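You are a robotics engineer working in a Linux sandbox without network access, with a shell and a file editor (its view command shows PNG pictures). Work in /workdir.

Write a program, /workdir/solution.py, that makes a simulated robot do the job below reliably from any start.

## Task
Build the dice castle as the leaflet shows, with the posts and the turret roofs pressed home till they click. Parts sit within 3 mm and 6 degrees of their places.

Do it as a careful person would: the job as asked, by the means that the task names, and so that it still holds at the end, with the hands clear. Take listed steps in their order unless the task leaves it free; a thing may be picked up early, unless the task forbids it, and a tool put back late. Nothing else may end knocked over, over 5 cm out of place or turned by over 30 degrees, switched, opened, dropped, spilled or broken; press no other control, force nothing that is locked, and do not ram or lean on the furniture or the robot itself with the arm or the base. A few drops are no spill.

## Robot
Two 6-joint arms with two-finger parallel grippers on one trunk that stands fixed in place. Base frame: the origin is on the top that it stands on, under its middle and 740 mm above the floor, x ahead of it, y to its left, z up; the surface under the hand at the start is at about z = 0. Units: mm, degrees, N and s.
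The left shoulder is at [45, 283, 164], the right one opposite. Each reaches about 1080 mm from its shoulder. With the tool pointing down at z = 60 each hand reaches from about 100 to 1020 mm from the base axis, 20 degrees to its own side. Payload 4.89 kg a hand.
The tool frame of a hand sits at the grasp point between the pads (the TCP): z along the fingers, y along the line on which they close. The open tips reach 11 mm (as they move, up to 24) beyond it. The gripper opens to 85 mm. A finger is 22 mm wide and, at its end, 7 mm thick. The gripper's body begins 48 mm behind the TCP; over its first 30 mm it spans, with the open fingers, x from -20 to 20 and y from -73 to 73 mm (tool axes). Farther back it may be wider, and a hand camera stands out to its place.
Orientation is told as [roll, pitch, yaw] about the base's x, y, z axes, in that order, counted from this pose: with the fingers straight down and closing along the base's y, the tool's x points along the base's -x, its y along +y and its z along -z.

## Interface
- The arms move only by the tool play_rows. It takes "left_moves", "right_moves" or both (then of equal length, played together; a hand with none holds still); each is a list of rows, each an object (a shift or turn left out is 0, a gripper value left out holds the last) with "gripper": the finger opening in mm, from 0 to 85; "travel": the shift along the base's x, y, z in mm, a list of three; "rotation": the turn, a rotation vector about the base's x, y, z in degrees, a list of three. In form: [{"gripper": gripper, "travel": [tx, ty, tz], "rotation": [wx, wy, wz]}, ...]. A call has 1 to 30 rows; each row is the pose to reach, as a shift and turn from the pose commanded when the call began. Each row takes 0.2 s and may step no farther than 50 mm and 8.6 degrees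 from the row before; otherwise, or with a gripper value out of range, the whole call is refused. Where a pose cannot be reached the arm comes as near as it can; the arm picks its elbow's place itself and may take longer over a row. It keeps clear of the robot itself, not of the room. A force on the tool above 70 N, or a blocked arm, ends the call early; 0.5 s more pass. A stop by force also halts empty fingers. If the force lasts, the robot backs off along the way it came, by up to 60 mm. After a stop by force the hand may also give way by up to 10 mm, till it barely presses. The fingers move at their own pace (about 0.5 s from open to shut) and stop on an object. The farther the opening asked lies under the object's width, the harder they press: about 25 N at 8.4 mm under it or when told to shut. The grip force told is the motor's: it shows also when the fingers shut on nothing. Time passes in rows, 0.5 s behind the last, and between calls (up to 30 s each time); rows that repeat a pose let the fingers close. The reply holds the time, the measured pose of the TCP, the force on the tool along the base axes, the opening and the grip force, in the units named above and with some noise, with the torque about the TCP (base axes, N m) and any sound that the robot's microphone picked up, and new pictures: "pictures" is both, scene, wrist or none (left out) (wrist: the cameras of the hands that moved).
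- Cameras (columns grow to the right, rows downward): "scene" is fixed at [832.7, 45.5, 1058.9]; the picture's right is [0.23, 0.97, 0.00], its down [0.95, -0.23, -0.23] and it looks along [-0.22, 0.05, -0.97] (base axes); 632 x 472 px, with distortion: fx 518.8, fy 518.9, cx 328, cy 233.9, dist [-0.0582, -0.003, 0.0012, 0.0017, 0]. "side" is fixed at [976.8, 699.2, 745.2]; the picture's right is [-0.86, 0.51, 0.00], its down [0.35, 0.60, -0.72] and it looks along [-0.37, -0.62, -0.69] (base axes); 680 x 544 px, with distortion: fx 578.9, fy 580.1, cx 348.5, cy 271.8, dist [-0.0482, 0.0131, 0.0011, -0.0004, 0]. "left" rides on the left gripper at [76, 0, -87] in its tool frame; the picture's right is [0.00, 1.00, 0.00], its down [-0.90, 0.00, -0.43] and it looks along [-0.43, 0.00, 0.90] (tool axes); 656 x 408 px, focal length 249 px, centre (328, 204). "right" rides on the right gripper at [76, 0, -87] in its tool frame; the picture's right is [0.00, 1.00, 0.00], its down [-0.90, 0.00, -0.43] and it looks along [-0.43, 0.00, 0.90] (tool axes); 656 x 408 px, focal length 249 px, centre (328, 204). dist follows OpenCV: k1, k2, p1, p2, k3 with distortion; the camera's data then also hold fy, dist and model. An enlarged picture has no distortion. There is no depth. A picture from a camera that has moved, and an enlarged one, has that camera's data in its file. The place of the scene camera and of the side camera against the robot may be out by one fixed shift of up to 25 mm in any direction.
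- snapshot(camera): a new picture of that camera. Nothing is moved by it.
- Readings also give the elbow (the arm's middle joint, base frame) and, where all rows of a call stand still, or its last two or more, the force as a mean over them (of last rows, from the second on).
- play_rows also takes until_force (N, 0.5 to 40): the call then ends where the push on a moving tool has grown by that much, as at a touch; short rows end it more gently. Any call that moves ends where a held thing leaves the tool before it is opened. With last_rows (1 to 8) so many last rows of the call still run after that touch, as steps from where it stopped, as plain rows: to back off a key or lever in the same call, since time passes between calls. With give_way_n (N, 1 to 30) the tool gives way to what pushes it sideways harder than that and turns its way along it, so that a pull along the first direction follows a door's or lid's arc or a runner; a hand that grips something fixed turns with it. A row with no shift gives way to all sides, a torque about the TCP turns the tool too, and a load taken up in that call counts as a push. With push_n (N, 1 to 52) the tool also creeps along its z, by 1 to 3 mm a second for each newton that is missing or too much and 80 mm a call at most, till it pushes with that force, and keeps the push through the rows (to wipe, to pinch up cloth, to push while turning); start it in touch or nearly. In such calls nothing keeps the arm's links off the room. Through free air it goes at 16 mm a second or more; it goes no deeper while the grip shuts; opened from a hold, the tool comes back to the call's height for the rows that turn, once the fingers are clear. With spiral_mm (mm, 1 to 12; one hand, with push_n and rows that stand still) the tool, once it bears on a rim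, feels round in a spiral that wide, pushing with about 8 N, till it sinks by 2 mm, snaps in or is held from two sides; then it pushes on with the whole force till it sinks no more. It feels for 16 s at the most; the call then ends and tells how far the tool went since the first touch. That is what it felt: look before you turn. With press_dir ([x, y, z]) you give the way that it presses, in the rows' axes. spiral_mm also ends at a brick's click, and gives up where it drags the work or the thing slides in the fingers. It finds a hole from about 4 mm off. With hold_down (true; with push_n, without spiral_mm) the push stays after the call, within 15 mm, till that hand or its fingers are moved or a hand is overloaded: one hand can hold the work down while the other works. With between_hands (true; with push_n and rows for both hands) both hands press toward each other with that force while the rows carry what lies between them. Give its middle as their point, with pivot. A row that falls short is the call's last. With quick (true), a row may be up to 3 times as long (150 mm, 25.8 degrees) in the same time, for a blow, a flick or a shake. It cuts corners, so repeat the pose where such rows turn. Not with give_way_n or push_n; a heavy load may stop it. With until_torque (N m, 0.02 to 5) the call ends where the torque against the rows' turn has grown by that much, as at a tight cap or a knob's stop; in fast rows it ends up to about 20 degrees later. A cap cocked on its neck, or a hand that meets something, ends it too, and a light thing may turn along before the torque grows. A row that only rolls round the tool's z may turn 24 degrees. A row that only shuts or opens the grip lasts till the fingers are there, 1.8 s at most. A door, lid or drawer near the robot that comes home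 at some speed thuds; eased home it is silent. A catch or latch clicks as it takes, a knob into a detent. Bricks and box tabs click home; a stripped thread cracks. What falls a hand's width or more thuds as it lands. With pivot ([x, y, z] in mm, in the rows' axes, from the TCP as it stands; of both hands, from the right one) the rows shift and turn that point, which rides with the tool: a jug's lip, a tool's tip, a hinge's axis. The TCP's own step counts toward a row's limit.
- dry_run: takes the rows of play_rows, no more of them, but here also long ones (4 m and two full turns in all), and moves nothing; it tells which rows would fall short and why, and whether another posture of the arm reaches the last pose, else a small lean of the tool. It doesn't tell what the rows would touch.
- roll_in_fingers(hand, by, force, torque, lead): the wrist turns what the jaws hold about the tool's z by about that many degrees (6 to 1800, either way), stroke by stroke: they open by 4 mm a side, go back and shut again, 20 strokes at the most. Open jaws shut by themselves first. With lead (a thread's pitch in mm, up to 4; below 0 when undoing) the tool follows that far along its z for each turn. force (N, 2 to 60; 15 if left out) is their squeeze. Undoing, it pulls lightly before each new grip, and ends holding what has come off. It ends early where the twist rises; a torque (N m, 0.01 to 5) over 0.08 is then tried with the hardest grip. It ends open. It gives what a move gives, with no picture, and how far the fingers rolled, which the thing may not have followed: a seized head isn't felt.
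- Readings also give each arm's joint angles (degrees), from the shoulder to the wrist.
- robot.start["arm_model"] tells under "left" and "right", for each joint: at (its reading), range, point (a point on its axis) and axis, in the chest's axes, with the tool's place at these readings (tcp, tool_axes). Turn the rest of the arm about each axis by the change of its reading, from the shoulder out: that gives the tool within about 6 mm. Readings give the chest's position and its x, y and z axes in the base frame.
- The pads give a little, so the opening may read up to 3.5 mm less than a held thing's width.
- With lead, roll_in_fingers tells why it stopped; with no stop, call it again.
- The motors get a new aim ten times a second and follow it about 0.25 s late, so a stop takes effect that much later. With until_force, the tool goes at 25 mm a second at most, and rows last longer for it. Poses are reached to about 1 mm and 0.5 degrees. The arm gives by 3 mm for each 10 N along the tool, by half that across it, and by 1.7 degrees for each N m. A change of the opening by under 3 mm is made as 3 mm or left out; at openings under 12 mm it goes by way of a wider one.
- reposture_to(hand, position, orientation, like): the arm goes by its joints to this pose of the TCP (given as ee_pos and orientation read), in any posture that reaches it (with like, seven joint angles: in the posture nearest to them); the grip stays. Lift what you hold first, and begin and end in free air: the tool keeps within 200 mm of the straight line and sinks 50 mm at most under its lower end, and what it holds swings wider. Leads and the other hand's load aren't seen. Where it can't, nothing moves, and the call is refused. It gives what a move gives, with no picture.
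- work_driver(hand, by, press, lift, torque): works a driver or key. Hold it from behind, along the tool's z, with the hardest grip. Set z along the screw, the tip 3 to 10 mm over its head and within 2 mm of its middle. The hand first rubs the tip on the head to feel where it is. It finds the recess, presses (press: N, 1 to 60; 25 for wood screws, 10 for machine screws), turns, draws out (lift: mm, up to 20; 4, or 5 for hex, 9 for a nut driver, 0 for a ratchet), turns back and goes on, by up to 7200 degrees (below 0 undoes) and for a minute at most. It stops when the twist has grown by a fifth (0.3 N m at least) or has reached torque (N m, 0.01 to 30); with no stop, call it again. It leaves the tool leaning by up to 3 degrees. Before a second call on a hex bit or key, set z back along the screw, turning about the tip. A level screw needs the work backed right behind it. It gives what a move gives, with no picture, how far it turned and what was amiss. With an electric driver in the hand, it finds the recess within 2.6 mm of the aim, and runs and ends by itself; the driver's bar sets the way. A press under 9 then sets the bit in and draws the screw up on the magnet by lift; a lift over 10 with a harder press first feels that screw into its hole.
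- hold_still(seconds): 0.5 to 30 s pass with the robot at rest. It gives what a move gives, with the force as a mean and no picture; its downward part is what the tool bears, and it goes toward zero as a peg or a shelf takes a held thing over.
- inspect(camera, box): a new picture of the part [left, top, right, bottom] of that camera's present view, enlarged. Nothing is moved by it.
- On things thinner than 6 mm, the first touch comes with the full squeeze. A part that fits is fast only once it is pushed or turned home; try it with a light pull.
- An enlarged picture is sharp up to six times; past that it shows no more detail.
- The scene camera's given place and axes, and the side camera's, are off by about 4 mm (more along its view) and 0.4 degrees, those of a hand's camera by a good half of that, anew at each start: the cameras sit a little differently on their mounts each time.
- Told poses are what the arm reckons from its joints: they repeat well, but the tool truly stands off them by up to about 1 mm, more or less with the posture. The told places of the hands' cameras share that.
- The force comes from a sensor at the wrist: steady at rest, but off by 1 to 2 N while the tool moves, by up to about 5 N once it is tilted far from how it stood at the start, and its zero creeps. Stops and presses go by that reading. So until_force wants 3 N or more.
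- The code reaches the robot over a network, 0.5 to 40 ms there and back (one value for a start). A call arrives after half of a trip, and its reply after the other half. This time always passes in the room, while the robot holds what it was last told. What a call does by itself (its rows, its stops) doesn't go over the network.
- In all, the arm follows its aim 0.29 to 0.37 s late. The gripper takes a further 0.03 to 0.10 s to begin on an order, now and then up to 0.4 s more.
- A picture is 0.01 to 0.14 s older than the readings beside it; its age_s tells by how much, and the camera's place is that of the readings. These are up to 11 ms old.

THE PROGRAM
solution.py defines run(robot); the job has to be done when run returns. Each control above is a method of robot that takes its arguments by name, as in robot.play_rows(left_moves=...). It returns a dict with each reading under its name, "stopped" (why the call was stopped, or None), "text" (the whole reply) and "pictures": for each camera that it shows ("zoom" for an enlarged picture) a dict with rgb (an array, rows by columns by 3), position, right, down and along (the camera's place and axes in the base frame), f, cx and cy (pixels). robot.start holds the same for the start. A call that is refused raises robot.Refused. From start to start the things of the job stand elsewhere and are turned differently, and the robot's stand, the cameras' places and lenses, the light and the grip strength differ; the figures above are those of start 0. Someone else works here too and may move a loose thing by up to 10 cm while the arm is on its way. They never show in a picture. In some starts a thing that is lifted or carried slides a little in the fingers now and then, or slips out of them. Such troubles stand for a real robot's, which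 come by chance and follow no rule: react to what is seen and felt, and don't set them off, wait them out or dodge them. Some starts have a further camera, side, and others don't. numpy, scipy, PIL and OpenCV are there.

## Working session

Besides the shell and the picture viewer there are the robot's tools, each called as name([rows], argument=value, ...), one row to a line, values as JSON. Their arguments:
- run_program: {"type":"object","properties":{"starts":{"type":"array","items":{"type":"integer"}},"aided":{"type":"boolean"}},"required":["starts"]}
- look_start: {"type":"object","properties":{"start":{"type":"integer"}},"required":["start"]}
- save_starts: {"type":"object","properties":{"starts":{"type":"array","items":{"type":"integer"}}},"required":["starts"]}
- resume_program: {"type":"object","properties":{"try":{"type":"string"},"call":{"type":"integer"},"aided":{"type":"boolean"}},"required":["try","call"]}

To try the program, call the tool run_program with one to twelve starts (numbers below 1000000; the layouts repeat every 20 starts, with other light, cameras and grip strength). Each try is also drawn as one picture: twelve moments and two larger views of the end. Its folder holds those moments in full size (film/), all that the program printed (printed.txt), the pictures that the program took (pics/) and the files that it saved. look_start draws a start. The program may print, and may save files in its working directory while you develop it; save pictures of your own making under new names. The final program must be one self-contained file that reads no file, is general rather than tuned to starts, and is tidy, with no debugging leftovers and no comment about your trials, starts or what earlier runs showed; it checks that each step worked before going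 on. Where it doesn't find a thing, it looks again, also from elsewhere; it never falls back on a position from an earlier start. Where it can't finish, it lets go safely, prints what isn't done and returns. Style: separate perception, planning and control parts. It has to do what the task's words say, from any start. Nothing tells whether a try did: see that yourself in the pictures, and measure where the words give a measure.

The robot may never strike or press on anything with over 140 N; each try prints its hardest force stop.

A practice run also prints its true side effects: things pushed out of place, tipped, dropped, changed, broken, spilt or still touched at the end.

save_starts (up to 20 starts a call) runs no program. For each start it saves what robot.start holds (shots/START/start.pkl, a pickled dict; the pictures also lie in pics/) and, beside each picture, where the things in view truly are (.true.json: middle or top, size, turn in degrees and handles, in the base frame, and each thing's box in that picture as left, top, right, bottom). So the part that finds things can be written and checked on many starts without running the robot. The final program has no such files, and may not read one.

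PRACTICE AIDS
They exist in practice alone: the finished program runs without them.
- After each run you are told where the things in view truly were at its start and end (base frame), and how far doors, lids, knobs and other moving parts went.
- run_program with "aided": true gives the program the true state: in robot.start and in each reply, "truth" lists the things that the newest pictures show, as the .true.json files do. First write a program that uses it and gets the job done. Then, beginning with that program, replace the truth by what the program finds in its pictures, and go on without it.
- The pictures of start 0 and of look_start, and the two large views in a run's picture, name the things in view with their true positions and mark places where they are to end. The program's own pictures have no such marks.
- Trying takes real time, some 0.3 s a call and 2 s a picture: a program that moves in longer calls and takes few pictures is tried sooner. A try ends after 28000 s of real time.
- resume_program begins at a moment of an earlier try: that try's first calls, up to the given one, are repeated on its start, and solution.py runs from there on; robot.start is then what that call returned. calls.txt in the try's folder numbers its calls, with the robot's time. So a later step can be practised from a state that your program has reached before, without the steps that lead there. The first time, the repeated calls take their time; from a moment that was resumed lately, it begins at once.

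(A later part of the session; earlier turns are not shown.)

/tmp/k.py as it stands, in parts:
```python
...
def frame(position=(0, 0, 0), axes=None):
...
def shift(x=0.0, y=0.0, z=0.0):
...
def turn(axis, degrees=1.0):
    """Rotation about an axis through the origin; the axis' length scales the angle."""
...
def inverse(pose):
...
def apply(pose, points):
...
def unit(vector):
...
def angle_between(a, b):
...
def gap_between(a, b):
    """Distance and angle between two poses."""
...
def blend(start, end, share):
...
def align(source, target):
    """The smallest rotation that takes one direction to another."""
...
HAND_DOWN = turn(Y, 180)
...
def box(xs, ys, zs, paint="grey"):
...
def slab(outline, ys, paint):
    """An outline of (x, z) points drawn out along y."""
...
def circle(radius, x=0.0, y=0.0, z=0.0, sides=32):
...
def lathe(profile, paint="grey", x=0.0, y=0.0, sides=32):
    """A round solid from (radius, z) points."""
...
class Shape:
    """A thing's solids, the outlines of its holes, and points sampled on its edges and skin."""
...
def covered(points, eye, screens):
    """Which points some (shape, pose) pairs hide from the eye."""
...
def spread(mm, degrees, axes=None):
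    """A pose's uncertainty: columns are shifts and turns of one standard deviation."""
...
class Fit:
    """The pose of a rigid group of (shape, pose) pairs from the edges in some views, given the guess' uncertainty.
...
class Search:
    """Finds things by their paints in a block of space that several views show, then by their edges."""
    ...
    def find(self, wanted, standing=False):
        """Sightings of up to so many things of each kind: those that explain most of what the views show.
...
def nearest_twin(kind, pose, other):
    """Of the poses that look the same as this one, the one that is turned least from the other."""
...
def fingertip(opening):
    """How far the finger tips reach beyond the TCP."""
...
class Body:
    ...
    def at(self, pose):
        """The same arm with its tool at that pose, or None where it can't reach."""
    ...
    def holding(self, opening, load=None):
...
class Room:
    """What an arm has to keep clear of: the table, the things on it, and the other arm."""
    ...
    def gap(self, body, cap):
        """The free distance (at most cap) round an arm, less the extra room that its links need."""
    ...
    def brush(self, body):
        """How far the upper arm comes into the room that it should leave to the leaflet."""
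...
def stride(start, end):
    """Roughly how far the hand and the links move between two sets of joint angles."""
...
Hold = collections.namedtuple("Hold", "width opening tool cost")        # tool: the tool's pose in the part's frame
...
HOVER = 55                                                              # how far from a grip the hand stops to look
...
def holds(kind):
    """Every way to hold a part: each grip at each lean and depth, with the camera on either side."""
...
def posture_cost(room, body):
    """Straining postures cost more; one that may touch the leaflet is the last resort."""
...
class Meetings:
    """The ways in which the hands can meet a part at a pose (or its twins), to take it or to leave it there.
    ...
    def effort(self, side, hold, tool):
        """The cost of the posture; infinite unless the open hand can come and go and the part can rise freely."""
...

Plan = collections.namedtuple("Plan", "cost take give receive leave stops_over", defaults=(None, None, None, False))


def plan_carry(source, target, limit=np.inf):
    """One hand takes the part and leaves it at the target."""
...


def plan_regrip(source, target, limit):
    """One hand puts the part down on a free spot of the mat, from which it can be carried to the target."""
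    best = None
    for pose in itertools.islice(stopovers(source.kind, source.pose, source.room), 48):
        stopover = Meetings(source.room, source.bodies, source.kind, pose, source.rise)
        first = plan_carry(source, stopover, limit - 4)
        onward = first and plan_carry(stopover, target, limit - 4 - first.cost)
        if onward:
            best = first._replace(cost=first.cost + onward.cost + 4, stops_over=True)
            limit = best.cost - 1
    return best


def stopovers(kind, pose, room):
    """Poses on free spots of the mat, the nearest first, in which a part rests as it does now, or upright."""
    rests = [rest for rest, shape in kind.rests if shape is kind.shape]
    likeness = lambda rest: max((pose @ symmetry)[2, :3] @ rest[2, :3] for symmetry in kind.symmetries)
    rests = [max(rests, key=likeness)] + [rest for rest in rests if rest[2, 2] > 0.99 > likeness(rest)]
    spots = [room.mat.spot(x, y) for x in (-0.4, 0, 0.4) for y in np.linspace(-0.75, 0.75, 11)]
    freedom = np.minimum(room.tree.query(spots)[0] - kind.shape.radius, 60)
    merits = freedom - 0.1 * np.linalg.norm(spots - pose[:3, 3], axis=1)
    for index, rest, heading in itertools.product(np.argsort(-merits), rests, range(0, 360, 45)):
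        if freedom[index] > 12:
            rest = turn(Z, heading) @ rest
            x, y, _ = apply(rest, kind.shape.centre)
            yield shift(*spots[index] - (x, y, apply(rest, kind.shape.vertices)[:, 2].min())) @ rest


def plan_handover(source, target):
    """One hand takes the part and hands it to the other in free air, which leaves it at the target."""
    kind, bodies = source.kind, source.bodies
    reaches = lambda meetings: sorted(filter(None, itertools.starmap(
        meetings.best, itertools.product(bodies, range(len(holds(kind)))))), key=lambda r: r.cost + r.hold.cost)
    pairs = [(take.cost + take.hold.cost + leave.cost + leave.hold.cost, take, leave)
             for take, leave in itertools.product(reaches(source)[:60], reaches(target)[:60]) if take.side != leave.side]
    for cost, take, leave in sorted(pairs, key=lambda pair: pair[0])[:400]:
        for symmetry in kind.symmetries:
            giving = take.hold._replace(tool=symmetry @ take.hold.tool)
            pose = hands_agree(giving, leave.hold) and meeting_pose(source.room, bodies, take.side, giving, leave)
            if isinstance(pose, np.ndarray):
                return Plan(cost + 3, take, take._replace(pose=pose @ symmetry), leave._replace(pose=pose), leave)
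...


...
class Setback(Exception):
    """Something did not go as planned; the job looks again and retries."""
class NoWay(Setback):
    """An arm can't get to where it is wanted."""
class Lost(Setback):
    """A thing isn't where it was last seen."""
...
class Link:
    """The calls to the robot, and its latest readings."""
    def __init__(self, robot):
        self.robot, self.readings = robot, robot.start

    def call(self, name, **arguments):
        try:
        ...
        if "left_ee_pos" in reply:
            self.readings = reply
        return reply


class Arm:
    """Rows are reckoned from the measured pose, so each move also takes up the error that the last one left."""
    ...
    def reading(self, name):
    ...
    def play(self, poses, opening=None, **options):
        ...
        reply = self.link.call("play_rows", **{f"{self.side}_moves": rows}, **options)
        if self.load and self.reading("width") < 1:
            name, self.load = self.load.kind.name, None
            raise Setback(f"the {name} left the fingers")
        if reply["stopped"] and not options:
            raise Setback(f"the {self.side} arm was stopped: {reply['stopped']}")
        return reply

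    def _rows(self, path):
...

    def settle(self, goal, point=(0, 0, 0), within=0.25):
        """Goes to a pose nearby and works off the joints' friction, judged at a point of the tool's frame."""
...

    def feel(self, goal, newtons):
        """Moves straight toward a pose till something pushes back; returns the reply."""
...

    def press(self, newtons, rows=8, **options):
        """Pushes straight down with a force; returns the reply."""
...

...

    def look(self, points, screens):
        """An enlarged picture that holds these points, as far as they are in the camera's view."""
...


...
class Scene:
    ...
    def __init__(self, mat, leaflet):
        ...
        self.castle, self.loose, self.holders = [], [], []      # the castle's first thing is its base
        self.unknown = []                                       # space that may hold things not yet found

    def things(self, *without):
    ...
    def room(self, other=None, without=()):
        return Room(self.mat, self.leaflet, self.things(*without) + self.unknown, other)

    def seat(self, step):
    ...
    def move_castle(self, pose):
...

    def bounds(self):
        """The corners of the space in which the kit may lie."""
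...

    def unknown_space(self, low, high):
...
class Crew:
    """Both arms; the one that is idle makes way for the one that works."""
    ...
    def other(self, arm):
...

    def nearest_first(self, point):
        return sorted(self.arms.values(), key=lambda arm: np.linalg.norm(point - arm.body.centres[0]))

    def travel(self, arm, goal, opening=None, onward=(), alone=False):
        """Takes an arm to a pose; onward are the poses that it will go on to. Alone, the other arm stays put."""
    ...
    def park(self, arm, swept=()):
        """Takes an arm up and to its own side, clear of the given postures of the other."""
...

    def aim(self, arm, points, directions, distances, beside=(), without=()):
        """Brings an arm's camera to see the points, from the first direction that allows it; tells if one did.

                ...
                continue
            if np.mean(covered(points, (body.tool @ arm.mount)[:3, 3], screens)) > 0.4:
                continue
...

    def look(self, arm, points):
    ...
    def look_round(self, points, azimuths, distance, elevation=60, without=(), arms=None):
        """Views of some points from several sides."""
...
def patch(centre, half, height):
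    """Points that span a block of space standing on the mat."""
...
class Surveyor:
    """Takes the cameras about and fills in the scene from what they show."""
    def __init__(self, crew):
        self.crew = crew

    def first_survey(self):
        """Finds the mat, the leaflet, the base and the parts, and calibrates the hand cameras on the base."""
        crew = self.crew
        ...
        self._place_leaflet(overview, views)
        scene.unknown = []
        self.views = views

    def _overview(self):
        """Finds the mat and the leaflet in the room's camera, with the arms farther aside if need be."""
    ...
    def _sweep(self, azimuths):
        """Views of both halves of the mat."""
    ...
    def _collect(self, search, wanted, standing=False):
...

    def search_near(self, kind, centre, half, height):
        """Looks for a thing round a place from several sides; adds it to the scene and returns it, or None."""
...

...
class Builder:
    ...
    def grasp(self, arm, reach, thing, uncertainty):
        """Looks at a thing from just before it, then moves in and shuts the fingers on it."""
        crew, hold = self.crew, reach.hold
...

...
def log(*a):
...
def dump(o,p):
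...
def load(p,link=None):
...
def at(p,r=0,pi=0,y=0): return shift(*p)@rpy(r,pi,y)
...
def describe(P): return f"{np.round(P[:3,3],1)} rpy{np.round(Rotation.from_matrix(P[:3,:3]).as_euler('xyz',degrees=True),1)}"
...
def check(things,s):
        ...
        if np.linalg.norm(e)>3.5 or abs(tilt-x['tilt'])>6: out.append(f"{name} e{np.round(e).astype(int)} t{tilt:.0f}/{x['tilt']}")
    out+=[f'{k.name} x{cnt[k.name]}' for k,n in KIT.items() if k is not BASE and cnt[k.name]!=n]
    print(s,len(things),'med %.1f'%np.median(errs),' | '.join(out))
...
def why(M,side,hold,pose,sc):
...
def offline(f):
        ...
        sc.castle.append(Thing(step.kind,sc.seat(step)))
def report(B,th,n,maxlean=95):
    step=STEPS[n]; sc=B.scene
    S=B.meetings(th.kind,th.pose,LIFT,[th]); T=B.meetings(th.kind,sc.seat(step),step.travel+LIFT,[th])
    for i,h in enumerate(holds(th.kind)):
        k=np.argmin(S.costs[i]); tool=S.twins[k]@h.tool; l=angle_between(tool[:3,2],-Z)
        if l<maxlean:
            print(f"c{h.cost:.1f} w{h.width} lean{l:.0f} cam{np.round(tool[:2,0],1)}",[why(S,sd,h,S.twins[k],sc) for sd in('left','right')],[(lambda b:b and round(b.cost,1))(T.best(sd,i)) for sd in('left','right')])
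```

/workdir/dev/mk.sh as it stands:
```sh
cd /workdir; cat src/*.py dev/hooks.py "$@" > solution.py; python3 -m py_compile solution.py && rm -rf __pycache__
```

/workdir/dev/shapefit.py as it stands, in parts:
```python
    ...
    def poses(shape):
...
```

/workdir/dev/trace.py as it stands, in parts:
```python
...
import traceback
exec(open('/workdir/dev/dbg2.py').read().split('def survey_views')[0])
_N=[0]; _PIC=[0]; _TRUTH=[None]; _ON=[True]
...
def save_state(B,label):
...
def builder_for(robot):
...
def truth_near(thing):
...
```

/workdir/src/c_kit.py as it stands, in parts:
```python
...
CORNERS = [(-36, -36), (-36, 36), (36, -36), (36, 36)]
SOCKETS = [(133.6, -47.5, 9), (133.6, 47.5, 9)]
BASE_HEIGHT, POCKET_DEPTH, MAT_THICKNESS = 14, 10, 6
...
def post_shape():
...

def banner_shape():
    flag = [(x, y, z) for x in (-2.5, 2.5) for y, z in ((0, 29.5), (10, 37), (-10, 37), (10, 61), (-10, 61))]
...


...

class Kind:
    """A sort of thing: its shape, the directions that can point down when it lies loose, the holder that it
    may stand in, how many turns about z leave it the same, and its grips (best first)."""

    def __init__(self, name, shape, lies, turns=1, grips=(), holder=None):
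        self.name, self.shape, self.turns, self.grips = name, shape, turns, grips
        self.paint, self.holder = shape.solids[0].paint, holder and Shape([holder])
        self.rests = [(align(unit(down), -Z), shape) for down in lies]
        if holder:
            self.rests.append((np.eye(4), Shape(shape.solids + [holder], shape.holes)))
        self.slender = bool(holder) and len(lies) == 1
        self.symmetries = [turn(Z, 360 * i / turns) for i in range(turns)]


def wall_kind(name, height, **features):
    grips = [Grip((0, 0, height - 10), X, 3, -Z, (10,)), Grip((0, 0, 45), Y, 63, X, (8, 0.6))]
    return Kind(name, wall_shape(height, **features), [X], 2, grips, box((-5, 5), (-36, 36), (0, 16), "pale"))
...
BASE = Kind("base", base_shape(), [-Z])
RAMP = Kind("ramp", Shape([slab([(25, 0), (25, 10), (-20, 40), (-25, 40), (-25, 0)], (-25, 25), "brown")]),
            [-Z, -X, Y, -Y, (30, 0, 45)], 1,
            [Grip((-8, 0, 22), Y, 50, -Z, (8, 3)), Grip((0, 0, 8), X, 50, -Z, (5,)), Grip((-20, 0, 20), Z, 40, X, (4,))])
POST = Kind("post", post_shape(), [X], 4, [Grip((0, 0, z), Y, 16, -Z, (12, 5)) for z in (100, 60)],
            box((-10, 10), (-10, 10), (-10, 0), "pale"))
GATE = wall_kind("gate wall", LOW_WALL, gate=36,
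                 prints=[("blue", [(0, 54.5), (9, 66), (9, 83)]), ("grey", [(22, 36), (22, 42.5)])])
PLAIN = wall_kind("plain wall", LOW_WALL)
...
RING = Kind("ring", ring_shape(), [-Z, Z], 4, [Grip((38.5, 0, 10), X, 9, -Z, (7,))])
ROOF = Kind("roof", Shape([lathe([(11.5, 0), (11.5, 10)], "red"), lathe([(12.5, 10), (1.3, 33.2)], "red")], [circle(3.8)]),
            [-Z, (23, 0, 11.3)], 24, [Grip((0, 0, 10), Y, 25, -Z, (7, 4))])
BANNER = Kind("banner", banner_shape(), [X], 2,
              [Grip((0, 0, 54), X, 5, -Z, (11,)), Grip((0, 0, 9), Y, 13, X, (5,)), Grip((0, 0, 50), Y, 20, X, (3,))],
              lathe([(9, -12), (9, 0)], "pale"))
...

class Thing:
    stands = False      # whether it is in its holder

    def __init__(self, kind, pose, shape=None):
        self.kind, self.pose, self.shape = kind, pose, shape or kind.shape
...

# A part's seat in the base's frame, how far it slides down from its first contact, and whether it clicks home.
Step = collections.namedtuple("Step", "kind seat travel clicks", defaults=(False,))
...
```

View /workdir/m1.png

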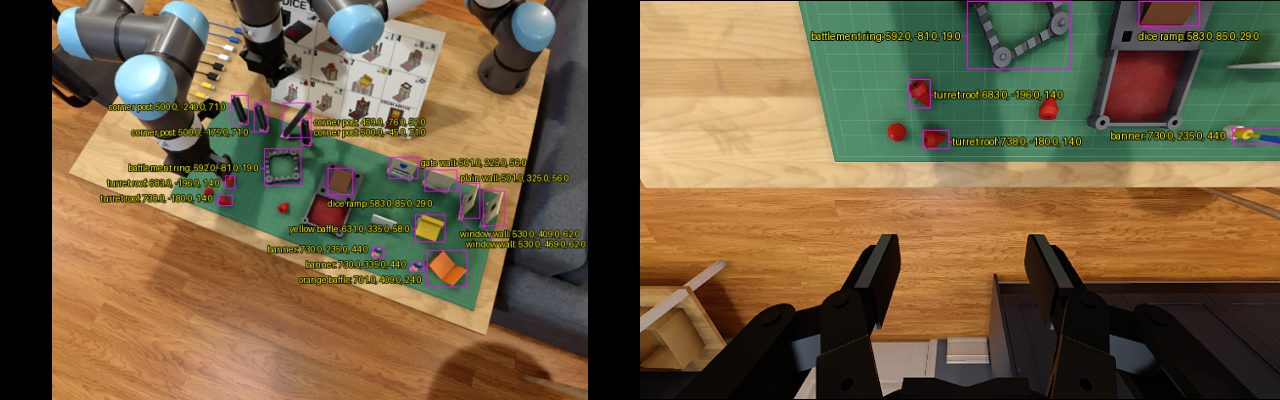

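```bash
cd /workdir; python3 - <<'E'
def edit(p,*pairs):
    s=open(p).read()
    for a,b in pairs:
        assert s.count(a)==1,(p,a,s.count(a))
        s=s.replace(a,b)
    open(p,'w').write(s)
def cut(p,a,b):
    s=open(p).read(); i=s.index(a); return s[i:s.index(b,i)] if b else s[i:]
open('dev/ed.py','w').write('''
def edit(p,*pairs):
    p='/workdir/src/'+p if '/' not in p else p
    s=open(p).read()
    for a,b in pairs:
        if isinstance(a,tuple):
            i=s.index(a[0]); j=s.index(a[1],i+1) if a[1] else len(s); s=s[:i]+b+s[j:]
        else:
            assert s.count(a)==1,(p,a,s.count(a))
            s=s.replace(a,b)
    open(p,'w').write(s)
''')
E
python3 - <<'E'
exec(open('/workdir/dev/ed.py').read())
edit('c_kit.py',
(('class Kind:','def wall_kind'),'''class Kind:
    """A sort of thing: its shape, the directions that can point down when it lies loose, how many turns about z
    leave it the same, its grips (best first), the holder that it may stand in, and the lean from which it rights
    itself when let go."""

    def __init__(self, name, shape, lies, turns=1, grips=(), holder=None, rights=0):
        self.name, self.shape, self.turns, self.grips, self.rights = name, shape, turns, grips, rights
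        self.paint, self.holder = shape.solids[0].paint, holder and Shape([holder])
        self.rests = [(align(unit(down), -Z), shape) for down in lies]
        if holder:
            self.rests.append((np.eye(4), Shape(shape.solids + [holder], shape.holes)))
        self.slender = bool(holder) and len(lies) == 1
        self.symmetries = [turn(Z, 360 * i / turns) for i in range(turns)]


'''),
(('RAMP = Kind','GATE = '),'''RAMP = Kind("ramp", Shape([slab([(25, 0), (25, 10), (-20, 40), (-25, 40), (-25, 0)], (-25, 25), "brown")]),
            [-Z, -X, Y, -Y, (30, 0, 45)], 1,
            [Grip((-8, 0, 22), Y, 50, -Z, (8, 3)), Grip((0, 0, 8), X, 50, -Z, (5,)),
             Grip((-20, 0, 20), Z, 40, X, (4,))])
POST = Kind("post", post_shape(), [X], 4, [Grip((0, 0, z), Y, 16, -Z, (12, 5, 0)) for z in (100, 65, 30)],
            box((-10, 10), (-10, 10), (-10, 0), "pale"))
'''),
(('ROOF = Kind','BANNER = '),'''ROOF = Kind("roof", roof_shape(), [-Z, (23.2, 0, 11.2)], 24, [Grip((0, 0, 10), Y, 25, -Z, (7, 4))], rights=28)
'''),
('def banner_shape():','''def roof_shape():
    return Shape([lathe([(11.5, 0), (11.5, 10)], "red"), lathe([(12.5, 10), (1.3, 33.2)], "red")], [circle(3.8)])


def banner_shape():'''),
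(('KIT = {','\n\n\nclass Thing'),'@@'),
(("# A part's seat in the base",None),'''# A part's seat in the base's frame, the kind of part that guides it there, how far it slides down from its first
# contact, and whether it clicks home.
Step = collections.namedtuple("Step", "kind seat guide travel clicks", defaults=(False,))
STEPS = [
    Step(RAMP, shift(z=-POCKET_DEPTH), BASE, POCKET_DEPTH),
    *(Step(POST, shift(x, y), BASE, 10, True) for x, y in CORNERS),
    Step(PLAIN, shift(-36), POST, 120), Step(GATE, shift(36), POST, 120),
    *(Step(WINDOW, shift(y=y) @ turn(Z, 90), POST, 120) for y in (-36, 36)),
    Step(ORANGE, shift(35.7, 0, LOW_WALL) @ turn(Z, 180), POST, 74),
    Step(YELLOW, shift(-35.7, 0, LOW_WALL), POST, 50),
    Step(RING, shift(z=POST_HEIGHT), POST, 8),
    *(Step(ROOF, shift(x, y, POST_HEIGHT + TURRET_HEIGHT), RING, 7, True) for x, y in CORNERS),
    *(Step(BANNER, shift(*socket), BASE, 12) for socket in SOCKETS),
]
'''),
('\n@@',''))
edit('g_choose.py',
(('def plan_regrip','def plan_handover'),'''def plan_regrip(source, target, limit):
    """One hand puts the part down on a free spot of the mat, from which it can be carried to the target."""
    best = None
    meetings = lambda pose: Meetings(source.room, source.bodies, source.kind, pose, source.rise)
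    for release, rest in itertools.islice(stopovers(source.kind, source.pose, source.room), 64):
        first = plan_carry(source, meetings(release), limit - 2)
        onward = first and plan_carry(meetings(rest), target, limit - 2 - first.cost)
        if onward:
            best = first._replace(cost=first.cost + onward.cost + 2, stopover=rest)
            limit = best.cost - 1
            if best.cost < 5:
                break
    return best


def free_spots(room, near, radius):
    """Spots of the mat with room for a thing, those that are freest and nearest first."""
    spots = np.array([room.mat.spot(x, y) for x in (-0.4, 0, 0.4) for y in np.linspace(-0.75, 0.75, 11)])
    freedom = np.minimum(room.tree.query(spots)[0] - radius, 70)
    merits = freedom - 0.1 * np.linalg.norm(spots - near, axis=1)
    return [spots[index] for index in np.argsort(-merits) if freedom[index] > 12]


def set_on(spot, shape, pose):
    """The pose with these axes in which a shape touches the spot's level, centred over it."""
    pose = frame(axes=pose[:3, :3])
    return shift(*spot - (*apply(pose, shape.centre)[:2], apply(pose, shape.vertices)[:, 2].min())) @ pose


def stopovers(kind, pose, room):
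    """Where a part may be let go to rest upright, or as it does now: pairs of its poses before and after."""
    rests = [rest for rest, shape in kind.rests if shape is kind.shape]
    likeness = lambda rest: max((pose @ symmetry)[2, :3] @ rest[2, :3] for symmetry in kind.symmetries)
    rests = [rest for rest in rests if rest[2, 2] > 0.99 > likeness(rest)] + [max(rests, key=likeness)]
    for spot, rest in itertools.product(free_spots(room, pose[:3, 3], kind.shape.radius), rests):
        lean = turn(Y, kind.rights if rest[2, 2] > 0.99 else 0)
        for heading in range(0, 360, 45):
            yield tuple(set_on(spot, kind.shape, turn(Z, heading) @ axes) for axes in (lean @ rest, rest))


'''),
('"cost take give receive leave stops_over", defaults=(None, None, None, False))','"cost take give receive leave stopover", defaults=(None,) * 4)'))
edit('h_control.py',
('''        self.robot, self.readings = robot, robot.start
''','''        self.robot, self.readings = robot, robot.start
        self.clicks = 0         # how many parts have been heard to snap home and not to pop out again
'''),
('''            self.readings = reply
''','''            self.readings = reply
        for line in reply.get("text", "").splitlines():
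            if line.startswith("heard:"):
                self.clicks += line.count("snap") + line.count("click") - line.count("pop")
'''),
('''        if self.load and self.reading("width") < 1:
            name, self.load = self.load.kind.name, None
            raise Setback(f"the {name} left the fingers")
        if reply["stopped"] and not options:
            raise Setback(f"the {self.side} arm was stopped: {reply['stopped']}")
        return reply
''','''        self.check_load()
        if reply["stopped"] and not options:
            raise Setback(f"the {self.side} arm was stopped: {reply['stopped']}")
        return reply

    @property
    def carried(self):
        """The thing in the fingers, posed in the base frame."""
        return Thing(self.load.kind, self.pose @ self.load.pose)

    def check_load(self):
        if self.load and self.reading("width") < 1:
            dropped, self.load = self.carried, None
            raise Lost(dropped)
'''),
(('    def settle(','    def press('),'''    def feel(self, start, goal, newtons, first=0, last=10):
        """Follows a line till something pushes back, creeping along its first and last millimetres."""
        length = gap_between(start, goal)[0]
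        first, last = min(first, length / 2), min(last, length / 2)
        marks = np.unique(np.concatenate([
            np.linspace(0, first, int(first / 1.3) + 1), np.linspace(first, length - last, int(length / 40) + 2),
            np.linspace(length - last, length, int(last / 1.3) + 1)]))
        return self.play([blend(start, goal, mark / length) for mark in marks], until_force=newtons)

'''),
(('    def press(','    def look('),'''    def press(self, newtons):
        """Pushes straight down with a force, then eases off."""
        for force, rows in ((newtons, 8), (2, 4)):
            self.play([self.pose] * rows, push_n=force, press_dir=[0, 0, -1])

    def grip(self, opening):
        self.play([self.pose] * 2, opening)
        return self.reading("width")

    def let_go(self):
        """Opens the fingers and draws back along them."""
        self.load = None
        self.grip(min(self.reading("width") + 14, 85))
        self.back_off()

    def back_off(self):
        self.line(self.pose @ shift(z=-HOVER))

'''))
edit('i_job.py',
('''        self.unknown = []                                       # space that may hold things not yet found
''','''        self.lost = []                                          # things to look for, as they were last seen
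        self.unknown = []                                       # space that may hold things not yet found
'''),
('''    def bounds(self):''','''    def lose(self, thing):
        self.loose = [other for other in self.loose if other is not thing]
        self.lost.append(thing)

    def bounds(self):'''),
('''    def nearest_first(''','''    def carrier(self):
        """The arm that holds something, or None."""
        for arm in self.arms.values():
            arm.check_load()
        return next((arm for arm in self.arms.values() if arm.load), None)

    def nearest_first('''),
('beside=(), without=()):','beside=(), without=(), hidden=0.4):'),
('[:3, 3], screens)) > 0.4:','[:3, 3], screens)) > hidden:'))
edit('j_survey.py',
('''        scene.unknown = []
        self.views = views

    def _overview''','''        scene.unknown = []

    def _overview'''),
('''        self.crew = crew

''','''        self.crew = crew
        self.searches = 0       # each search looks from other sides than the one before

'''),
(('    def search_near',None),'''    def _views_round(self, points, distance):
        scene = self.crew.scene
        self.searches += 1
        scene.unknown = [scene.unknown_space(points.min(axis=0), points.max(axis=0))]
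        try:
            return self.crew.look_round(points, np.array([30, 150, 270]) + 47 * (self.searches % 5), distance, 50)
        finally:
            scene.unknown = []

    def search_near(self, kind, centre, half, height):
        """Looks for a thing round a place from several sides; adds it to the scene and returns it, or None."""
        scene, points = self.crew.scene, patch(centre, half, height)
        views = self._views_round(points, max(210, 2.5 * half))
        low, high = points.min(axis=0) - (10, 10, MAT_THICKNESS), points.max(axis=0) + 10
        search = Search(views, scene.mat, low, high, scene.things(), float(np.clip(half / 25, 1.5, 3)))
        return next(iter(self._collect(search, {kind: 1})), None)

    def search_everywhere(self, kind):
        scene = self.crew.scene
        self.searches += 1
        views = self._sweep(np.array([180, 90, 0, 270]) + 23 * (self.searches % 4))
        return next(iter(self._collect(Search(views, scene.mat, *scene.bounds(), scene.things()), {kind: 1})), None)

    def examine(self, thing):
        """Takes a closer look at a loose thing; returns it as it is now found."""
        self.crew.scene.loose.remove(thing)
        top = apply(thing.pose, thing.shape.vertices)[:, 2].max()
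        found = self.search_near(thing.kind, thing.centre, thing.shape.radius + 12, max(top, 45))
        if found is None:
            raise Lost(thing)
        found.examined = True
        return found

    def find_again(self, thing):
        """Looks for a thing that was moved or has dropped, first round where it was."""
        if thing.kind is BASE:
            return self._find_castle()
        reach = min(thing.shape.radius, 50) + 105
        height = max(np.ptp(thing.shape.vertices, axis=0).max(), 60)
        return self.search_near(thing.kind, thing.centre, reach, height) or self.search_everywhere(thing.kind)

    def _find_castle(self):
        scene = self.crew.scene
        points = patch(scene.castle[0].centre, 200, 10 + max(thing.centre[2] for thing in scene.castle))
        views = self._views_round(points, 380)
        low, high = points.min(axis=0) - Z * MAT_THICKNESS, points.max(axis=0)
        for sighting in Search(views, scene.mat, low, high, scene.loose + scene.holders).find({BASE: 1}):
            scene.move_castle(sighting.thing.pose)
        fit = Fit(scene.castle, spread((4, 4, 1), (0.2, 0.2, 2)), views, scene.loose + scene.holders, most=150)
        if fit.support < 0.4:
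            raise Lost(scene.castle[0])
        scene.move_castle(fit.pose)
'''))
edit('c_kit.py',('''    stands = False      # whether it is in its holder
''','''    stands = False      # whether it is in its holder
    examined = False    # whether it has been looked at from close by
'''))
E
cat > src/k_fetch.py <<'E'


# ======================================================================================
# The job: fetching a part
# ======================================================================================

LIFT = 25       # how far a part is drawn straight up when taken


class Fetcher:
    """Gets a part into a hand that holds it as its seat requires."""

    def __init__(self, crew, surveyor):
        self.crew, self.surveyor = crew, surveyor
        self.origin = None      # where the part in hand was taken from

    def _meetings(self, thing, step):
        scene, kind = self.crew.scene, thing.kind
        room = scene.room(without=[thing])
        bodies = {side: arm.body.holding(85) for side, arm in self.crew.arms.items()}
        swivels = (0, 15, -15) if not thing.stands else (0, 25, -25, 45, -45) if kind is BANNER else (0,)
        return (Meetings(room, bodies, kind, thing.pose, LIFT, swivels),
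                Meetings(room, bodies, kind, scene.seat(step), step.travel + LIFT, preferred=thing.pose))

    def plan(self, thing, step):
        """The best way to get a thing to a step's seat: in one hand, by a stopover, or from hand to hand."""
        source, target = self._meetings(thing, step)
        best = plan_carry(source, target)
        if cost_of(best) > 6:
            best = min(best, plan_handover(source, target), key=cost_of)
        if cost_of(best) > (3 if thing.kind.rights else 8) and not thing.stands:
            best = min(best, plan_regrip(source, target, cost_of(best)), key=cost_of)
        return best

    def choose(self, step):
        """A loose part for a step, and the plan for it."""
        parts = [thing for thing in self.crew.scene.loose if thing.kind is step.kind]
        parts = parts or list(filter(None, [self.surveyor.search_everywhere(step.kind)]))
        if len(parts) > 1:
            parts.sort(key=lambda thing: cost_of(plan_carry(*self._meetings(thing, step), limit=3)))
        options = []
        for thing in parts:
            thing = thing if thing.stands or thing.examined else self.surveyor.examine(thing)
            options.append((thing, self.plan(thing, step)))
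            if cost_of(options[-1][1]) < 12:
                break
        if not any(plan for _, plan in options):
            for thing, _ in options:
                thing.examined = thing.stands = False
            raise NoWay(f"no {step.kind.name} can be reached" if parts else f"no {step.kind.name} is seen")
        return min(options, key=lambda option: cost_of(option[1]))

    def fetch(self, step):
        """Returns the arm that holds the part."""
        for _ in range(4):
            thing, plan = self.choose(step)
            arm = self.take(plan.take, thing)
            if plan.give:
                arm = self.hand_over(arm, plan)
            if plan.stopover is None:
                arm.load.pose = arm.load.pose @ inverse(plan.leave.pose) @ self.crew.scene.seat(step)
                return arm
            self.set_down(arm, plan.leave.pose, plan.stopover)
        raise Setback(f"the {step.kind.name} doesn't come to lie as wanted")

    def grasp(self, arm, reach, thing, uncertainty):
        """Looks at a thing from just before it, then moves in and shuts the fingers on it."""
        crew, hold = self.crew, reach.hold
        tool, pose = reach.pose @ hold.tool, thing.pose
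        for _ in range(3):
            view = crew.look(arm, apply(pose, thing.shape.vertices * 1.15))
            fit = Fit([(thing.shape, pose)], uncertainty, [view], crew.scene.things(thing))
            if fit.support < 0.4:
                raise Lost(thing)
            moved, pose, tool = gap_between(tool, fit.motion @ tool)[0], fit.pose, fit.motion @ tool
            if moved < 5:
                break
            arm.line(tool @ shift(z=-HOVER))
        arm.line(tool @ shift(z=12 - HOVER))
        arm.feel(tool @ shift(z=12 - HOVER), tool, 5, last=6)
        if gap_between(arm.pose, tool)[0] > 3 or not -4 < arm.grip(0) - hold.width < 2.5:
            arm.grip(hold.opening)
            arm.line(tool @ shift(z=-HOVER))
            raise Lost(thing)
        arm.load = Thing(thing.kind, inverse(hold.tool))

    def take(self, reach, thing):
        arm, tool = self.crew.arms[reach.side], reach.pose @ reach.hold.tool
        self.crew.travel(arm, tool @ shift(z=-HOVER), reach.hold.opening, [tool, shift(z=LIFT) @ tool])
        per_mm = np.degrees(1 / thing.shape.radius)
        self.grasp(arm, reach, thing, spread((2.5, 2.5, 0.8), np.array([0.7, 0.7, 1.5]) * per_mm))
        self.crew.scene.loose.remove(thing)
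        self.origin = arm.carried.pose
        arm.line(shift(z=LIFT) @ arm.pose)
        return arm

    def hand_over(self, giver, plan):
        taker, tool = self.crew.other(giver), plan.receive.pose @ plan.receive.hold.tool
        self.crew.travel(giver, plan.give.pose @ plan.give.hold.tool)
        self.crew.travel(taker, tool @ shift(z=-HOVER), plan.receive.hold.opening, alone=True)
        giver.check_load()
        try:
            self.grasp(taker, plan.receive, Thing(giver.load.kind, plan.receive.pose), spread(2, 3))
        except Lost as lost:
            giver.check_load()
            raise Setback(f"the {lost.thing.kind.name} can't be taken over") from lost
        giver.let_go()
        return taker

    def set_down(self, arm, release, rest):
        """Lowers the part in hand by feel to a pose, and lets it go; rest is the pose that it should then take."""
        kind, tool = arm.load.kind, release @ inverse(arm.load.pose)
        self.crew.travel(arm, shift(z=LIFT) @ tool, onward=[tool])
        arm.feel(shift(z=LIFT) @ tool, shift(z=-8) @ tool, 4, last=16)
        self.crew.scene.loose.append(Thing(kind, rest))
        arm.let_go()

    def put_aside(self, arm):
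        """Frees a hand of its part: back where it came from, else resting on a free spot, else just set on one."""
        room, part = self.crew.scene.room(), arm.carried
        hold = Hold(round(arm.body.opening), min(round(arm.body.opening) + 14, 85), inverse(arm.load.pose), 0)
        meetings = Meetings(room, {arm.side: arm.body.holding(85)}, part.kind, part.pose, LIFT)
        spots = [set_on(spot, part.shape, part.pose) for spot in free_spots(room, part.centre, part.shape.radius)]
        places = [(self.origin @ symmetry,) * 2 for symmetry in part.kind.symmetries[:1]]
        places += [*itertools.islice(stopovers(part.kind, part.pose, room), 64), *zip(spots, spots)]
        for (release, rest), limit in ((place, limit) for limit in (5, 30) for place in places):
            tool = release @ hold.tool
            if tool[2, 2] < 0.1 and meetings.effort(arm.side, hold, tool) < limit:
                return self.set_down(arm, release, rest)
        raise NoWay(f"there is no place to put the {part.kind.name} down")
E
rm src/k_build.py
cat > src/l_fit.py <<'E'


# ======================================================================================
# The job: fitting a part to the castle
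# ======================================================================================

STANDOFF = 3                                    # how far over its first contact a part is held for aiming
PRESS_NEWTONS = 32
NUDGES = [(0, 0), (0, 0), (0.8, 0), (-0.8, 0), (0, 0.8), (0, -0.8)]       # of the aim, try by try


class Fitter:
    """Lines a part up with its seat by sight, lowers it by feel, and checks that it sits."""

    def __init__(self, crew):
        self.crew = crew

    def tool_for(self, arm, step, height):
        return shift(z=height) @ self.crew.scene.seat(step) @ inverse(arm.load.pose)

    def can_fit(self, arm, step):
        """Whether the hand, as it holds the part, can bring it onto the seat."""
        room, empty = self.crew.scene.room(), arm.body.holding(arm.body.opening)
        bodies = [empty.at(self.tool_for(arm, step, height)) for height in (0, step.travel + LIFT)]
        return all(body and room.gap(body, 2) > -1 and room.brush(body) < 45 for body in bodies)

    def bring_watcher(self, arm, step):
        """Brings the other hand's camera to see the part at its entry, across the line of sight of the arm's own."""
        scene, watcher = self.crew.scene, self.crew.other(arm)
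        tool = self.tool_for(arm, step, step.travel + STANDOFF)
        skin = apply(tool @ arm.load.pose, step.kind.shape.skin)
        points = skin[skin[:, 2] < skin[:, 2].min() + 40]
        points, target = points[::len(points) // 60 + 1], points.mean(axis=0)
        sight, screens = unit((tool @ arm.mount)[:3, 3] - target), scene.things() + [(arm.body.solids[0][0], tool)]
        merit = lambda way: np.mean(~covered(points, target + 220 * way, screens)) * np.linalg.norm(np.cross(way, sight))
        ways = sorted(itertools.starmap(bearing, itertools.product(range(0, 360, 24), (32, 18, 46))), key=merit)
        beside = [arm.body.at(self.tool_for(arm, step, height)) for height in (step.travel, step.travel + LIFT, 0)]
        beside += [arm.body.holding(arm.body.opening + 18).at(self.tool_for(arm, step, 0) @ shift(z=-HOVER))]
        found = self.crew.aim(watcher, points, ways[:-30:-1], (210, 260), list(filter(None, beside)), hidden=0.7)
        return [watcher] if found else []

    def castle_views(self, arms, step, part):
        """Views of a part at its seat or over it, each set right against the parts that guide it."""
        scene = self.crew.scene
        entry = apply(shift(z=step.travel) @ scene.seat(step), step.kind.shape.vertices)
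        entry = np.array([*entry.mean(axis=0)[:2], entry[:, 2].min()])
        around = entry + np.array(list(itertools.product((-42, 42), (-42, 42), (-22, 0))))
        views = [self.crew.look(arm, np.vstack([apply(part.pose, part.shape.vertices), around])) for arm in arms]
        others = scene.loose + scene.holders + [part]
        fit = Fit(scene.castle, spread((3, 3, 1), (0.2, 0.2, 1)), views, others, most=150, pivot=entry)
        if fit.support < 0.35:
            raise Lost(scene.castle[0])
        if np.linalg.norm(apply(fit.motion, entry) - entry) > 2.5:
            scene.move_castle(fit.pose)
            raise Setback("the castle has shifted")
        guides = [thing for thing in scene.castle if thing.kind is step.guide]
        others += [thing for thing in scene.castle if thing not in guides]
        for view in views:
            view.camera = inverse(fit.motion) @ view.camera
            own = Fit(guides, spread(1, 0.25), [view], others, (0.6, 0.2, 0), pivot=entry)
            view.camera = inverse(own.motion) @ view.camera
        return views

    def sight_load(self, arm, watchers, step):
        """Sees how the part in hand stands to the castle; returns by how much that differs from what was thought."""
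        part = arm.carried
        views = self.castle_views([arm] + watchers, step, part)
        for scale in (1, 3):
            fit = Fit([part], scale * spread((2.5, 1.5, 2.5), (1.2, 3, 1.2), arm.pose), views,
                      self.crew.scene.things(), pivot=arm.pose[:3, 3])
            if fit.support > 0.45:
                arm.load.pose = inverse(arm.pose) @ fit.pose
                return np.linalg.norm(part.shape.vertices @ (fit.pose - part.pose)[:3, :3].T
                                      + (fit.pose - part.pose)[:3, 3], axis=1).max()
        raise Setback(f"the {step.kind.name} isn't seen in the fingers")

    def line_up(self, arm, watchers, step):
        """Brings the part to just over its entry, till the cameras show it there."""
        for _ in range(4):
            arm.line(self.tool_for(arm, step, step.travel + STANDOFF))
            if self.sight_load(arm, watchers, step) < 1.5:
                break

    def lower(self, arm, step, nudge):
        """Lowers the part by feel; tells whether it went in, as far as it goes without pressing."""
        top, bottom = (shift(*nudge) @ self.tool_for(arm, step, height) for height in (step.travel + STANDOFF, -5))
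        arm.feel(top, bottom, 6, first=13, last=20)
        height = arm.carried.pose[2, 3] - self.crew.scene.seat(step)[2, 3]
        return height < (step.travel - 2.5 if step.clicks else 2)

    def insert(self, arm, step):
        """Puts the part in hand on its seat and lets go; returns the arms whose cameras see it there."""
        crew = self.crew
        crew.travel(arm, self.tool_for(arm, step, step.travel + LIFT), onward=[self.tool_for(arm, step, 0)])
        watchers = self.bring_watcher(arm, step)
        self.sight_load(arm, watchers, step)
        for nudge in NUDGES:
            if not self.can_fit(arm, step):
                raise Setback(f"the {step.kind.name} has slid too far in the fingers")
            self.line_up(arm, watchers, step)
            if self.lower(arm, step, nudge):
                break
            arm.line(self.tool_for(arm, step, step.travel + 2 * STANDOFF))
        else:
            raise Setback(f"the {step.kind.name} doesn't go in")
        if step.clicks:
            arm.press(PRESS_NEWTONS)
        arm.let_go()
        return [arm] + watchers

    def sight_part(self, step, arms):
        """The Fit of a part on its seat, from these arms' cameras as they stand, or else from new sides."""
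        scene = self.crew.scene
        part = Thing(step.kind, scene.seat(step))
        seen = lambda views: Fit([part], spread((1.5, 1.5, 3), 2), views, scene.things())
        fit = seen(self.castle_views(arms, step, part)) if arms else None
        if fit is None or not sits(step, part.pose, fit):
            scene.unknown = [part]
            views = []
            try:
                for azimuth in (20, 140, 260):
                    for view in self.crew.look_round(apply(part.pose, part.shape.vertices), [azimuth], 200, 55):
                        views += self.castle_views([self.crew.arms[view.side]], step, part)
            finally:
                scene.unknown = []
            fit = seen(views)
        return fit

    def press_on_top(self, thing, newtons):
        """Presses a part down with the tips of the shut fingers."""
        crew, corners = self.crew, apply(thing.pose, thing.shape.vertices)
        top = corners[corners[:, 2] > corners[:, 2].max() - 0.5].mean(axis=0) + Z * fingertip(0)
        room, options = crew.scene.room(without=[thing]), []
        for arm, heading in itertools.product(crew.arms.values(), range(0, 360, 30)):
            body = arm.body.holding(0).at(shift(*top) @ turn(Z, heading) @ HAND_DOWN)
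            if body and room.gap(body, 5) > 3:
                options.append((posture_cost(room, body) + stride(arm.body.angles, body.angles) / 700, arm, body.tool))
        if not options:
            raise NoWay(f"the top of the {thing.kind.name} can't be reached")
        _, arm, tool = min(options, key=lambda option: option[0])
        crew.travel(arm, shift(z=LIFT + 10) @ tool, 0, [tool])
        arm.feel(shift(z=LIFT + 10) @ tool, shift(z=-6) @ tool, 5, last=16)
        arm.press(newtons)
        arm.back_off()
        arm.grip(30)


def sits(step, seat, fit):
    """Whether a fit shows the part within tolerance of its seat."""
    miss = np.linalg.norm(apply(fit.pose, step.kind.shape.centre) - apply(seat, step.kind.shape.centre))
    return fit.support > 0.4 and miss < 2.4 and gap_between(nearest_twin(step.kind, fit.pose, seat), seat)[1] < 5.5 + (
        4 * (step.kind is ROOF))
E
cat > src/m_build.py <<'E'


# ======================================================================================
# The job: step by step, with a new look and a new try after each setback
# ======================================================================================

class Builder:
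    ATTEMPTS = 12

    def __init__(self, robot):
        self.crew = Crew(Link(robot))
        self.surveyor, self.fitter = Surveyor(self.crew), Fitter(self.crew)
        self.fetcher = Fetcher(self.crew, self.surveyor)
        self.at_seat = False    # whether the present part may be on its seat already
        self.eyes = []          # the arms whose cameras then see it

    @property
    def scene(self):
        return self.crew.scene

    @property
    def steps_left(self):
        return STEPS[len(self.scene.castle) - 1:] if self.scene and self.scene.castle else STEPS

    def persist(self, task, *arguments):
        """Runs a task, which is told the number of the attempt, till it goes through."""
        for attempt in range(self.ATTEMPTS):
            try:
                return task(attempt, *arguments)
            except Setback as setback:
                print(f"Setback: {setback}")
                self.eyes = []
                if isinstance(setback, Lost):
                    self.scene.lose(setback.thing)
        raise Setback("too many setbacks")

    def mount(self, attempt, step):
        arm = self.crew.carrier()
        if arm and (attempt % 3 == 0 or not self.fitter.can_fit(arm, step)):
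            self.fetcher.put_aside(arm)
        self.find_lost(step)
        if not self.at_seat:
            arm = self.crew.carrier() or self.fetcher.fetch(step)
            self.eyes, self.at_seat = self.fitter.insert(arm, step), True
        self.confirm(step)

    def find_lost(self, step):
        """Finds what is missing; a part that dropped right over its seat may well have slid home."""
        while self.scene.lost:
            thing = self.scene.lost.pop()
            if thing.kind is step.kind and np.hypot(*(thing.pose - self.scene.seat(step))[:2, 3]) < 4 and (
                    thing.pose[2, 3] > self.scene.seat(step)[2, 3] + 0.01):
                self.at_seat = True
            else:
                self.surveyor.find_again(thing)

    def confirm(self, step):
        """Makes sure that the part sits, and has clicked if it should; then counts it to the castle."""
        scene, link = self.scene, self.crew.link
        part = Thing(step.kind, scene.seat(step))
        clicks = sum(done.clicks for done in STEPS[:len(scene.castle)])
        fit = self.fitter.sight_part(step, self.eyes)
        is_over_seat = fit.support > 0.4 and np.hypot(*(fit.pose - part.pose)[:2, 3]) < 2
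        if is_over_seat and step.clicks and (link.clicks < clicks or not sits(step, part.pose, fit)):
            scene.unknown = [Thing(step.kind, fit.pose)]
            try:
                self.fitter.press_on_top(scene.unknown[0], PRESS_NEWTONS + 6)
            finally:
                scene.unknown = []
            fit = self.fitter.sight_part(step, [])
        self.at_seat = False
        if sits(step, part.pose, fit):
            scene.castle.append(part)
        elif fit.support > 0.55:
            scene.loose.append(Thing(step.kind, fit.pose))
            scene.loose[-1].examined = True
            raise Setback(f"the {step.kind.name} doesn't sit right")
        else:
            raise Lost(part)

    def finish(self, attempt):
        """Presses the roofs, and the posts under them, once more if a click is missing; clears the hands."""
        for thing in self.scene.castle:
            if thing.kind is ROOF and self.crew.link.clicks < sum(step.clicks for step in STEPS):
                self.fitter.press_on_top(thing, PRESS_NEWTONS + 6)
        self.clear_hands(attempt)

    def clear_hands(self, attempt):
        if arm := self.crew.carrier():
            self.fetcher.put_aside(arm)
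        for arm in sorted(self.crew.arms.values(), key=lambda arm: arm.pose[2, 3], reverse=attempt % 2 == 0):
            self.crew.park(arm)

    def build(self):
        self.persist(lambda attempt: self.surveyor.first_survey())
        for step in self.steps_left:
            self.persist(self.mount, step)
        self.persist(self.finish)

    def give_up(self):
        print("Not done:", ", ".join(step.kind.name for step in self.steps_left) or "the last check")
        if self.scene:
            try:
                self.persist(self.clear_hands)
            except Setback:
                print("The hands could not be cleared.")


def run(robot):
    builder = Builder(robot)
    try:
        builder.build()
    except Setback:
        builder.give_up()
    else:
        print("The castle is built.")
E
python3 - <<'E'
exec(open('/workdir/dev/ed.py').read())
edit('g_choose.py',('''def plan_carry(''','''def cost_of(plan):
    return plan.cost if plan else np.inf


def plan_carry('''))
edit('i_job.py',('''        return Room(self.mat, self.leaflet, self.things(*without) + self.unknown, other)''','''        unknown = [thing for thing in self.unknown if thing not in without]
        return Room(self.mat, self.leaflet, self.things(*without) + unknown, other)'''))
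edit('/workdir/dev/dbg2.py',('KIT.items()','collections.Counter(s.kind for s in STEPS).items()'),
(('def report(',None),'''def report(B,th,n,maxlean=95):
    step=STEPS[n]; sc=B.scene
    S,T=B.fetcher._meetings(th,step)
    for i,h in enumerate(holds(th.kind)):
        k=np.argmin(S.costs[i]); tool=S.poses[k]@h.tool; l=angle_between(tool[:3,2],-Z)
        if l<maxlean:
            print(f"c{h.cost:.1f} w{h.width} lean{l:.0f} cam{np.round(tool[:2,0],1)}",[why(S,sd,h,S.poses[k],sc) for sd in('left','right')],[(lambda b:b and round(b.cost,1))(T.best(sd,i)) for sd in('left','right')])
def lean(r): return f"{r.side[0]}{angle_between((r.pose@r.hold.tool)[:3,2],-Z):.0f}"
def tell(p): return f"{p.cost:.1f} {lean(p.take)}w{p.take.hold.width}{'>>' if p.give else '_' if p.stopover is not None else '>'}{lean(p.leave)}" if p else 'NONE'
'''))
E
cat > /tmp/p1.py <<'E'
import os; os.environ['OPENBLAS_NUM_THREADS']='1'
exec(open('/tmp/k.py').read())
for f in sys.argv[1:]:
    B=offline(f); sc=B.scene; out=[]; t=time.time()
    for th in sc.loose: th.examined=True
    for step in STEPS:
        t0=time.time()
        try: th,p=B.fetcher.choose(step)
        except NoWay: th,p=[x for x in sc.loose if x.kind is step.kind][0],None
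        (not p or p.cost>1.5) and out.append(step.kind.name[:3]+' '+tell(p)+(f' ({time.time()-t0:.0f}s)' if time.time()-t0>4 else ''))
        sc.loose.remove(th); sc.castle.append(Thing(step.kind,sc.seat(step)))
    print(f.split('start')[1],'%.0fs'%(time.time()-t),'|'.join(out),flush=True)
E
sh dev/build.sh; ls -d runs/008* runs/009* | xargs -n 6 -P 2 python3 /tmp/p1.py
```

```text
0 30s ram 3.7 r7w50_r0|ora 29.3 l17w54>>r0|roo 4.7 l24w25_l62 (5s)|roo 5.8 r5w25_r4 (8s)|roo 4.9 r40w25_r47 (5s)|ban 4.4 r29w5>r30
2 31s ora NONE|roo 5.3 r25w25_r62 (9s)|roo 3.6 r40w25>r75 (5s)|roo 5.0 l24w25_l62 (8s)|ban 3.3 r29w5>r30
31 15s ora 19.5 l19w54>>r0|roo 4.8 l26w25_l62 (4s)|roo 4.6 r26w25>r90|roo 4.6 r40w25_r47 (4s)
11 30s ram NONE|ora 5.7 l18w54>>r0|rin 4.2 r1w9>>l30 (8s)|roo 4.8 l23w25_l62 (4s)|roo 4.6 r26w25>r90|roo 5.6 r23w25_r62 (7s)
4 55s ora 27.7 l15w54>>r0 (8s)|rin 4.2 r0w9>>l30 (8s)|roo 4.7 r38w25>r60 (25s)|roo 6.6 r4w25_r4 (6s)|roo 4.9 l25w25_l62 (5s)
13 44s ora 6.0 l41w3>>r0|roo 5.1 r25w25_r62 (24s)|roo 9.3 r20w25_r19 (6s)|roo 5.5 r25w25_r62 (8s)|ban 3.7 r29w5>r30
6 20s roo 5.8 r26w25_r62 (7s)|roo 6.9 l24w25_l62 (7s)|roo NONE
5 23s roo 4.8 r26w25_r62 (5s)|roo 5.4 r25w25_r62 (10s)
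7 22s ora 4.8 l17w54>>r0|roo 4.8 r25w25_r62 (4s)|roo 4.9 r25w25_r62 (5s)|roo 5.8 r26w25_r62 (10s)
16 18s roo 4.8 l25w25_l62 (5s)|roo 4.6 r26w25>r90 (4s)|roo 5.4 r26w25_r62 (7s)
19 19s roo 5.7 r25w25_r62 (10s)|roo 4.7 r40w25_r47|roo NONE
9 35s ora 20.9 l4w54>>r0|roo 5.7 r25w25_r62 (9s)|roo 7.0 r4w25_r4 (13s)|roo 5.6 r24w25_r62 (8s)
```

```bash
cd /workdir; cat > dev/r2.py <<'E'

_print=print
_SET=[]
_B=[None]
def print(*a,**k):
    if 'file' in k: return _print(*a,**k)
    log('PRINT',*a)
    if str(a[0]).startswith('Setback'):
        _SET.append(f'{len(_B[0].scene.castle)-1 if _B[0].scene else "S"}:'+a[0][9:].replace('the ','').replace(" isn't where it was",' lost')[:50])
        log('   at',' < '.join(f.name for f in traceback.extract_tb(sys.exc_info()[2])[::-1]))
_omount=Builder.mount
def _mount(self,attempt,step):
    if attempt: save_state(self,f'{len(self.scene.castle)-1}a{attempt}')
    _omount(self,attempt,step)
Builder.mount=_mount
_oplan=Fetcher.plan
def _plan(self,thing,step):
    p=_oplan(self,thing,step)
    lean=lambda r: f"{r.side[0]}{angle_between((r.pose@r.hold.tool)[:3,2],-Z):.0f}"
    log('  plan',thing.kind.name,describe(thing.pose),truth_near(thing),f"{p.cost:.1f} {lean(p.take)}w{p.take.hold.width}{'>>' if p.give else '_' if p.stopover is not None else '>'}{lean(p.leave)}" if p else 'NONE')
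    return p
Fetcher.plan=_plan
_ocol=Surveyor._collect
def _collect(self,search,wanted,standing=False):
    found=_ocol(self,search,wanted,standing)
    if not standing:
        log('  search',[k.name for k in wanted],len(search.views),'views ->',[(describe(t.pose),truth_near(t)) for t in found])
        if _SET:
            _PIC[0]+=1; dump((search.views,search.corner,search.far_corner,search.cell,search.known,search.mat,wanted,_TRUTH[0]),f'search{_PIC[0]:03d}.pkl'); log('   saved search',_PIC[0])
    return found
Surveyor._collect=_collect
def run(robot):
    B,resumed=builder_for(robot); _B[0]=B
    try:
        if not resumed:
            B.persist(lambda attempt: B.surveyor.first_survey()); save_state(B,0)
        for step in B.steps_left:
            n=len(B.scene.castle)-1
            if n>=int(open('/workdir/dev/upto.txt').read()): return _print('stopped at',n,_SET)
            log('STEP',n,step.kind.name)
            B.persist(B.mount,step)
            log('  ',truth_near(B.scene.castle[-1]),'clicks',B.crew.link.clicks)
            save_state(B,n+1)
        B.persist(B.finish)
        _print('BUILT clicks',B.crew.link.clicks,_SET)
    except Setback:
        B.give_up(); _print('GAVE UP',_SET)
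    except Exception:
        log(traceback.format_exc()); _print('CRASH',traceback.format_exc()[-300:],_SET)
E
cat > dev/lg.sh <<'E'
# usage: lg.sh run from to
sed -n "/$2/,/${3:-ZZZZ}/p" /workdir/runs/$1*/log.txt | grep -v ' own ' | grep -v castle_views | sed -E "s/'press_dir': \[0, 0, -1\]//; s/until_force/uf/; s/ sd\[.*//; s/stopped in row ([0-9]+) \([a-z]+ hand\)/row\1/" | cut -c1-${W:-190}
E
echo /workdir/runs/010_start5/state_12.pkl > dev/resume.txt; sh dev/mk.sh dev/trace.py dev/r2.py; free -m | head -2
```

```text
               total        used        free      shared  buff/cache   available
Mem:            3984         326        3434          13         444        3657
```

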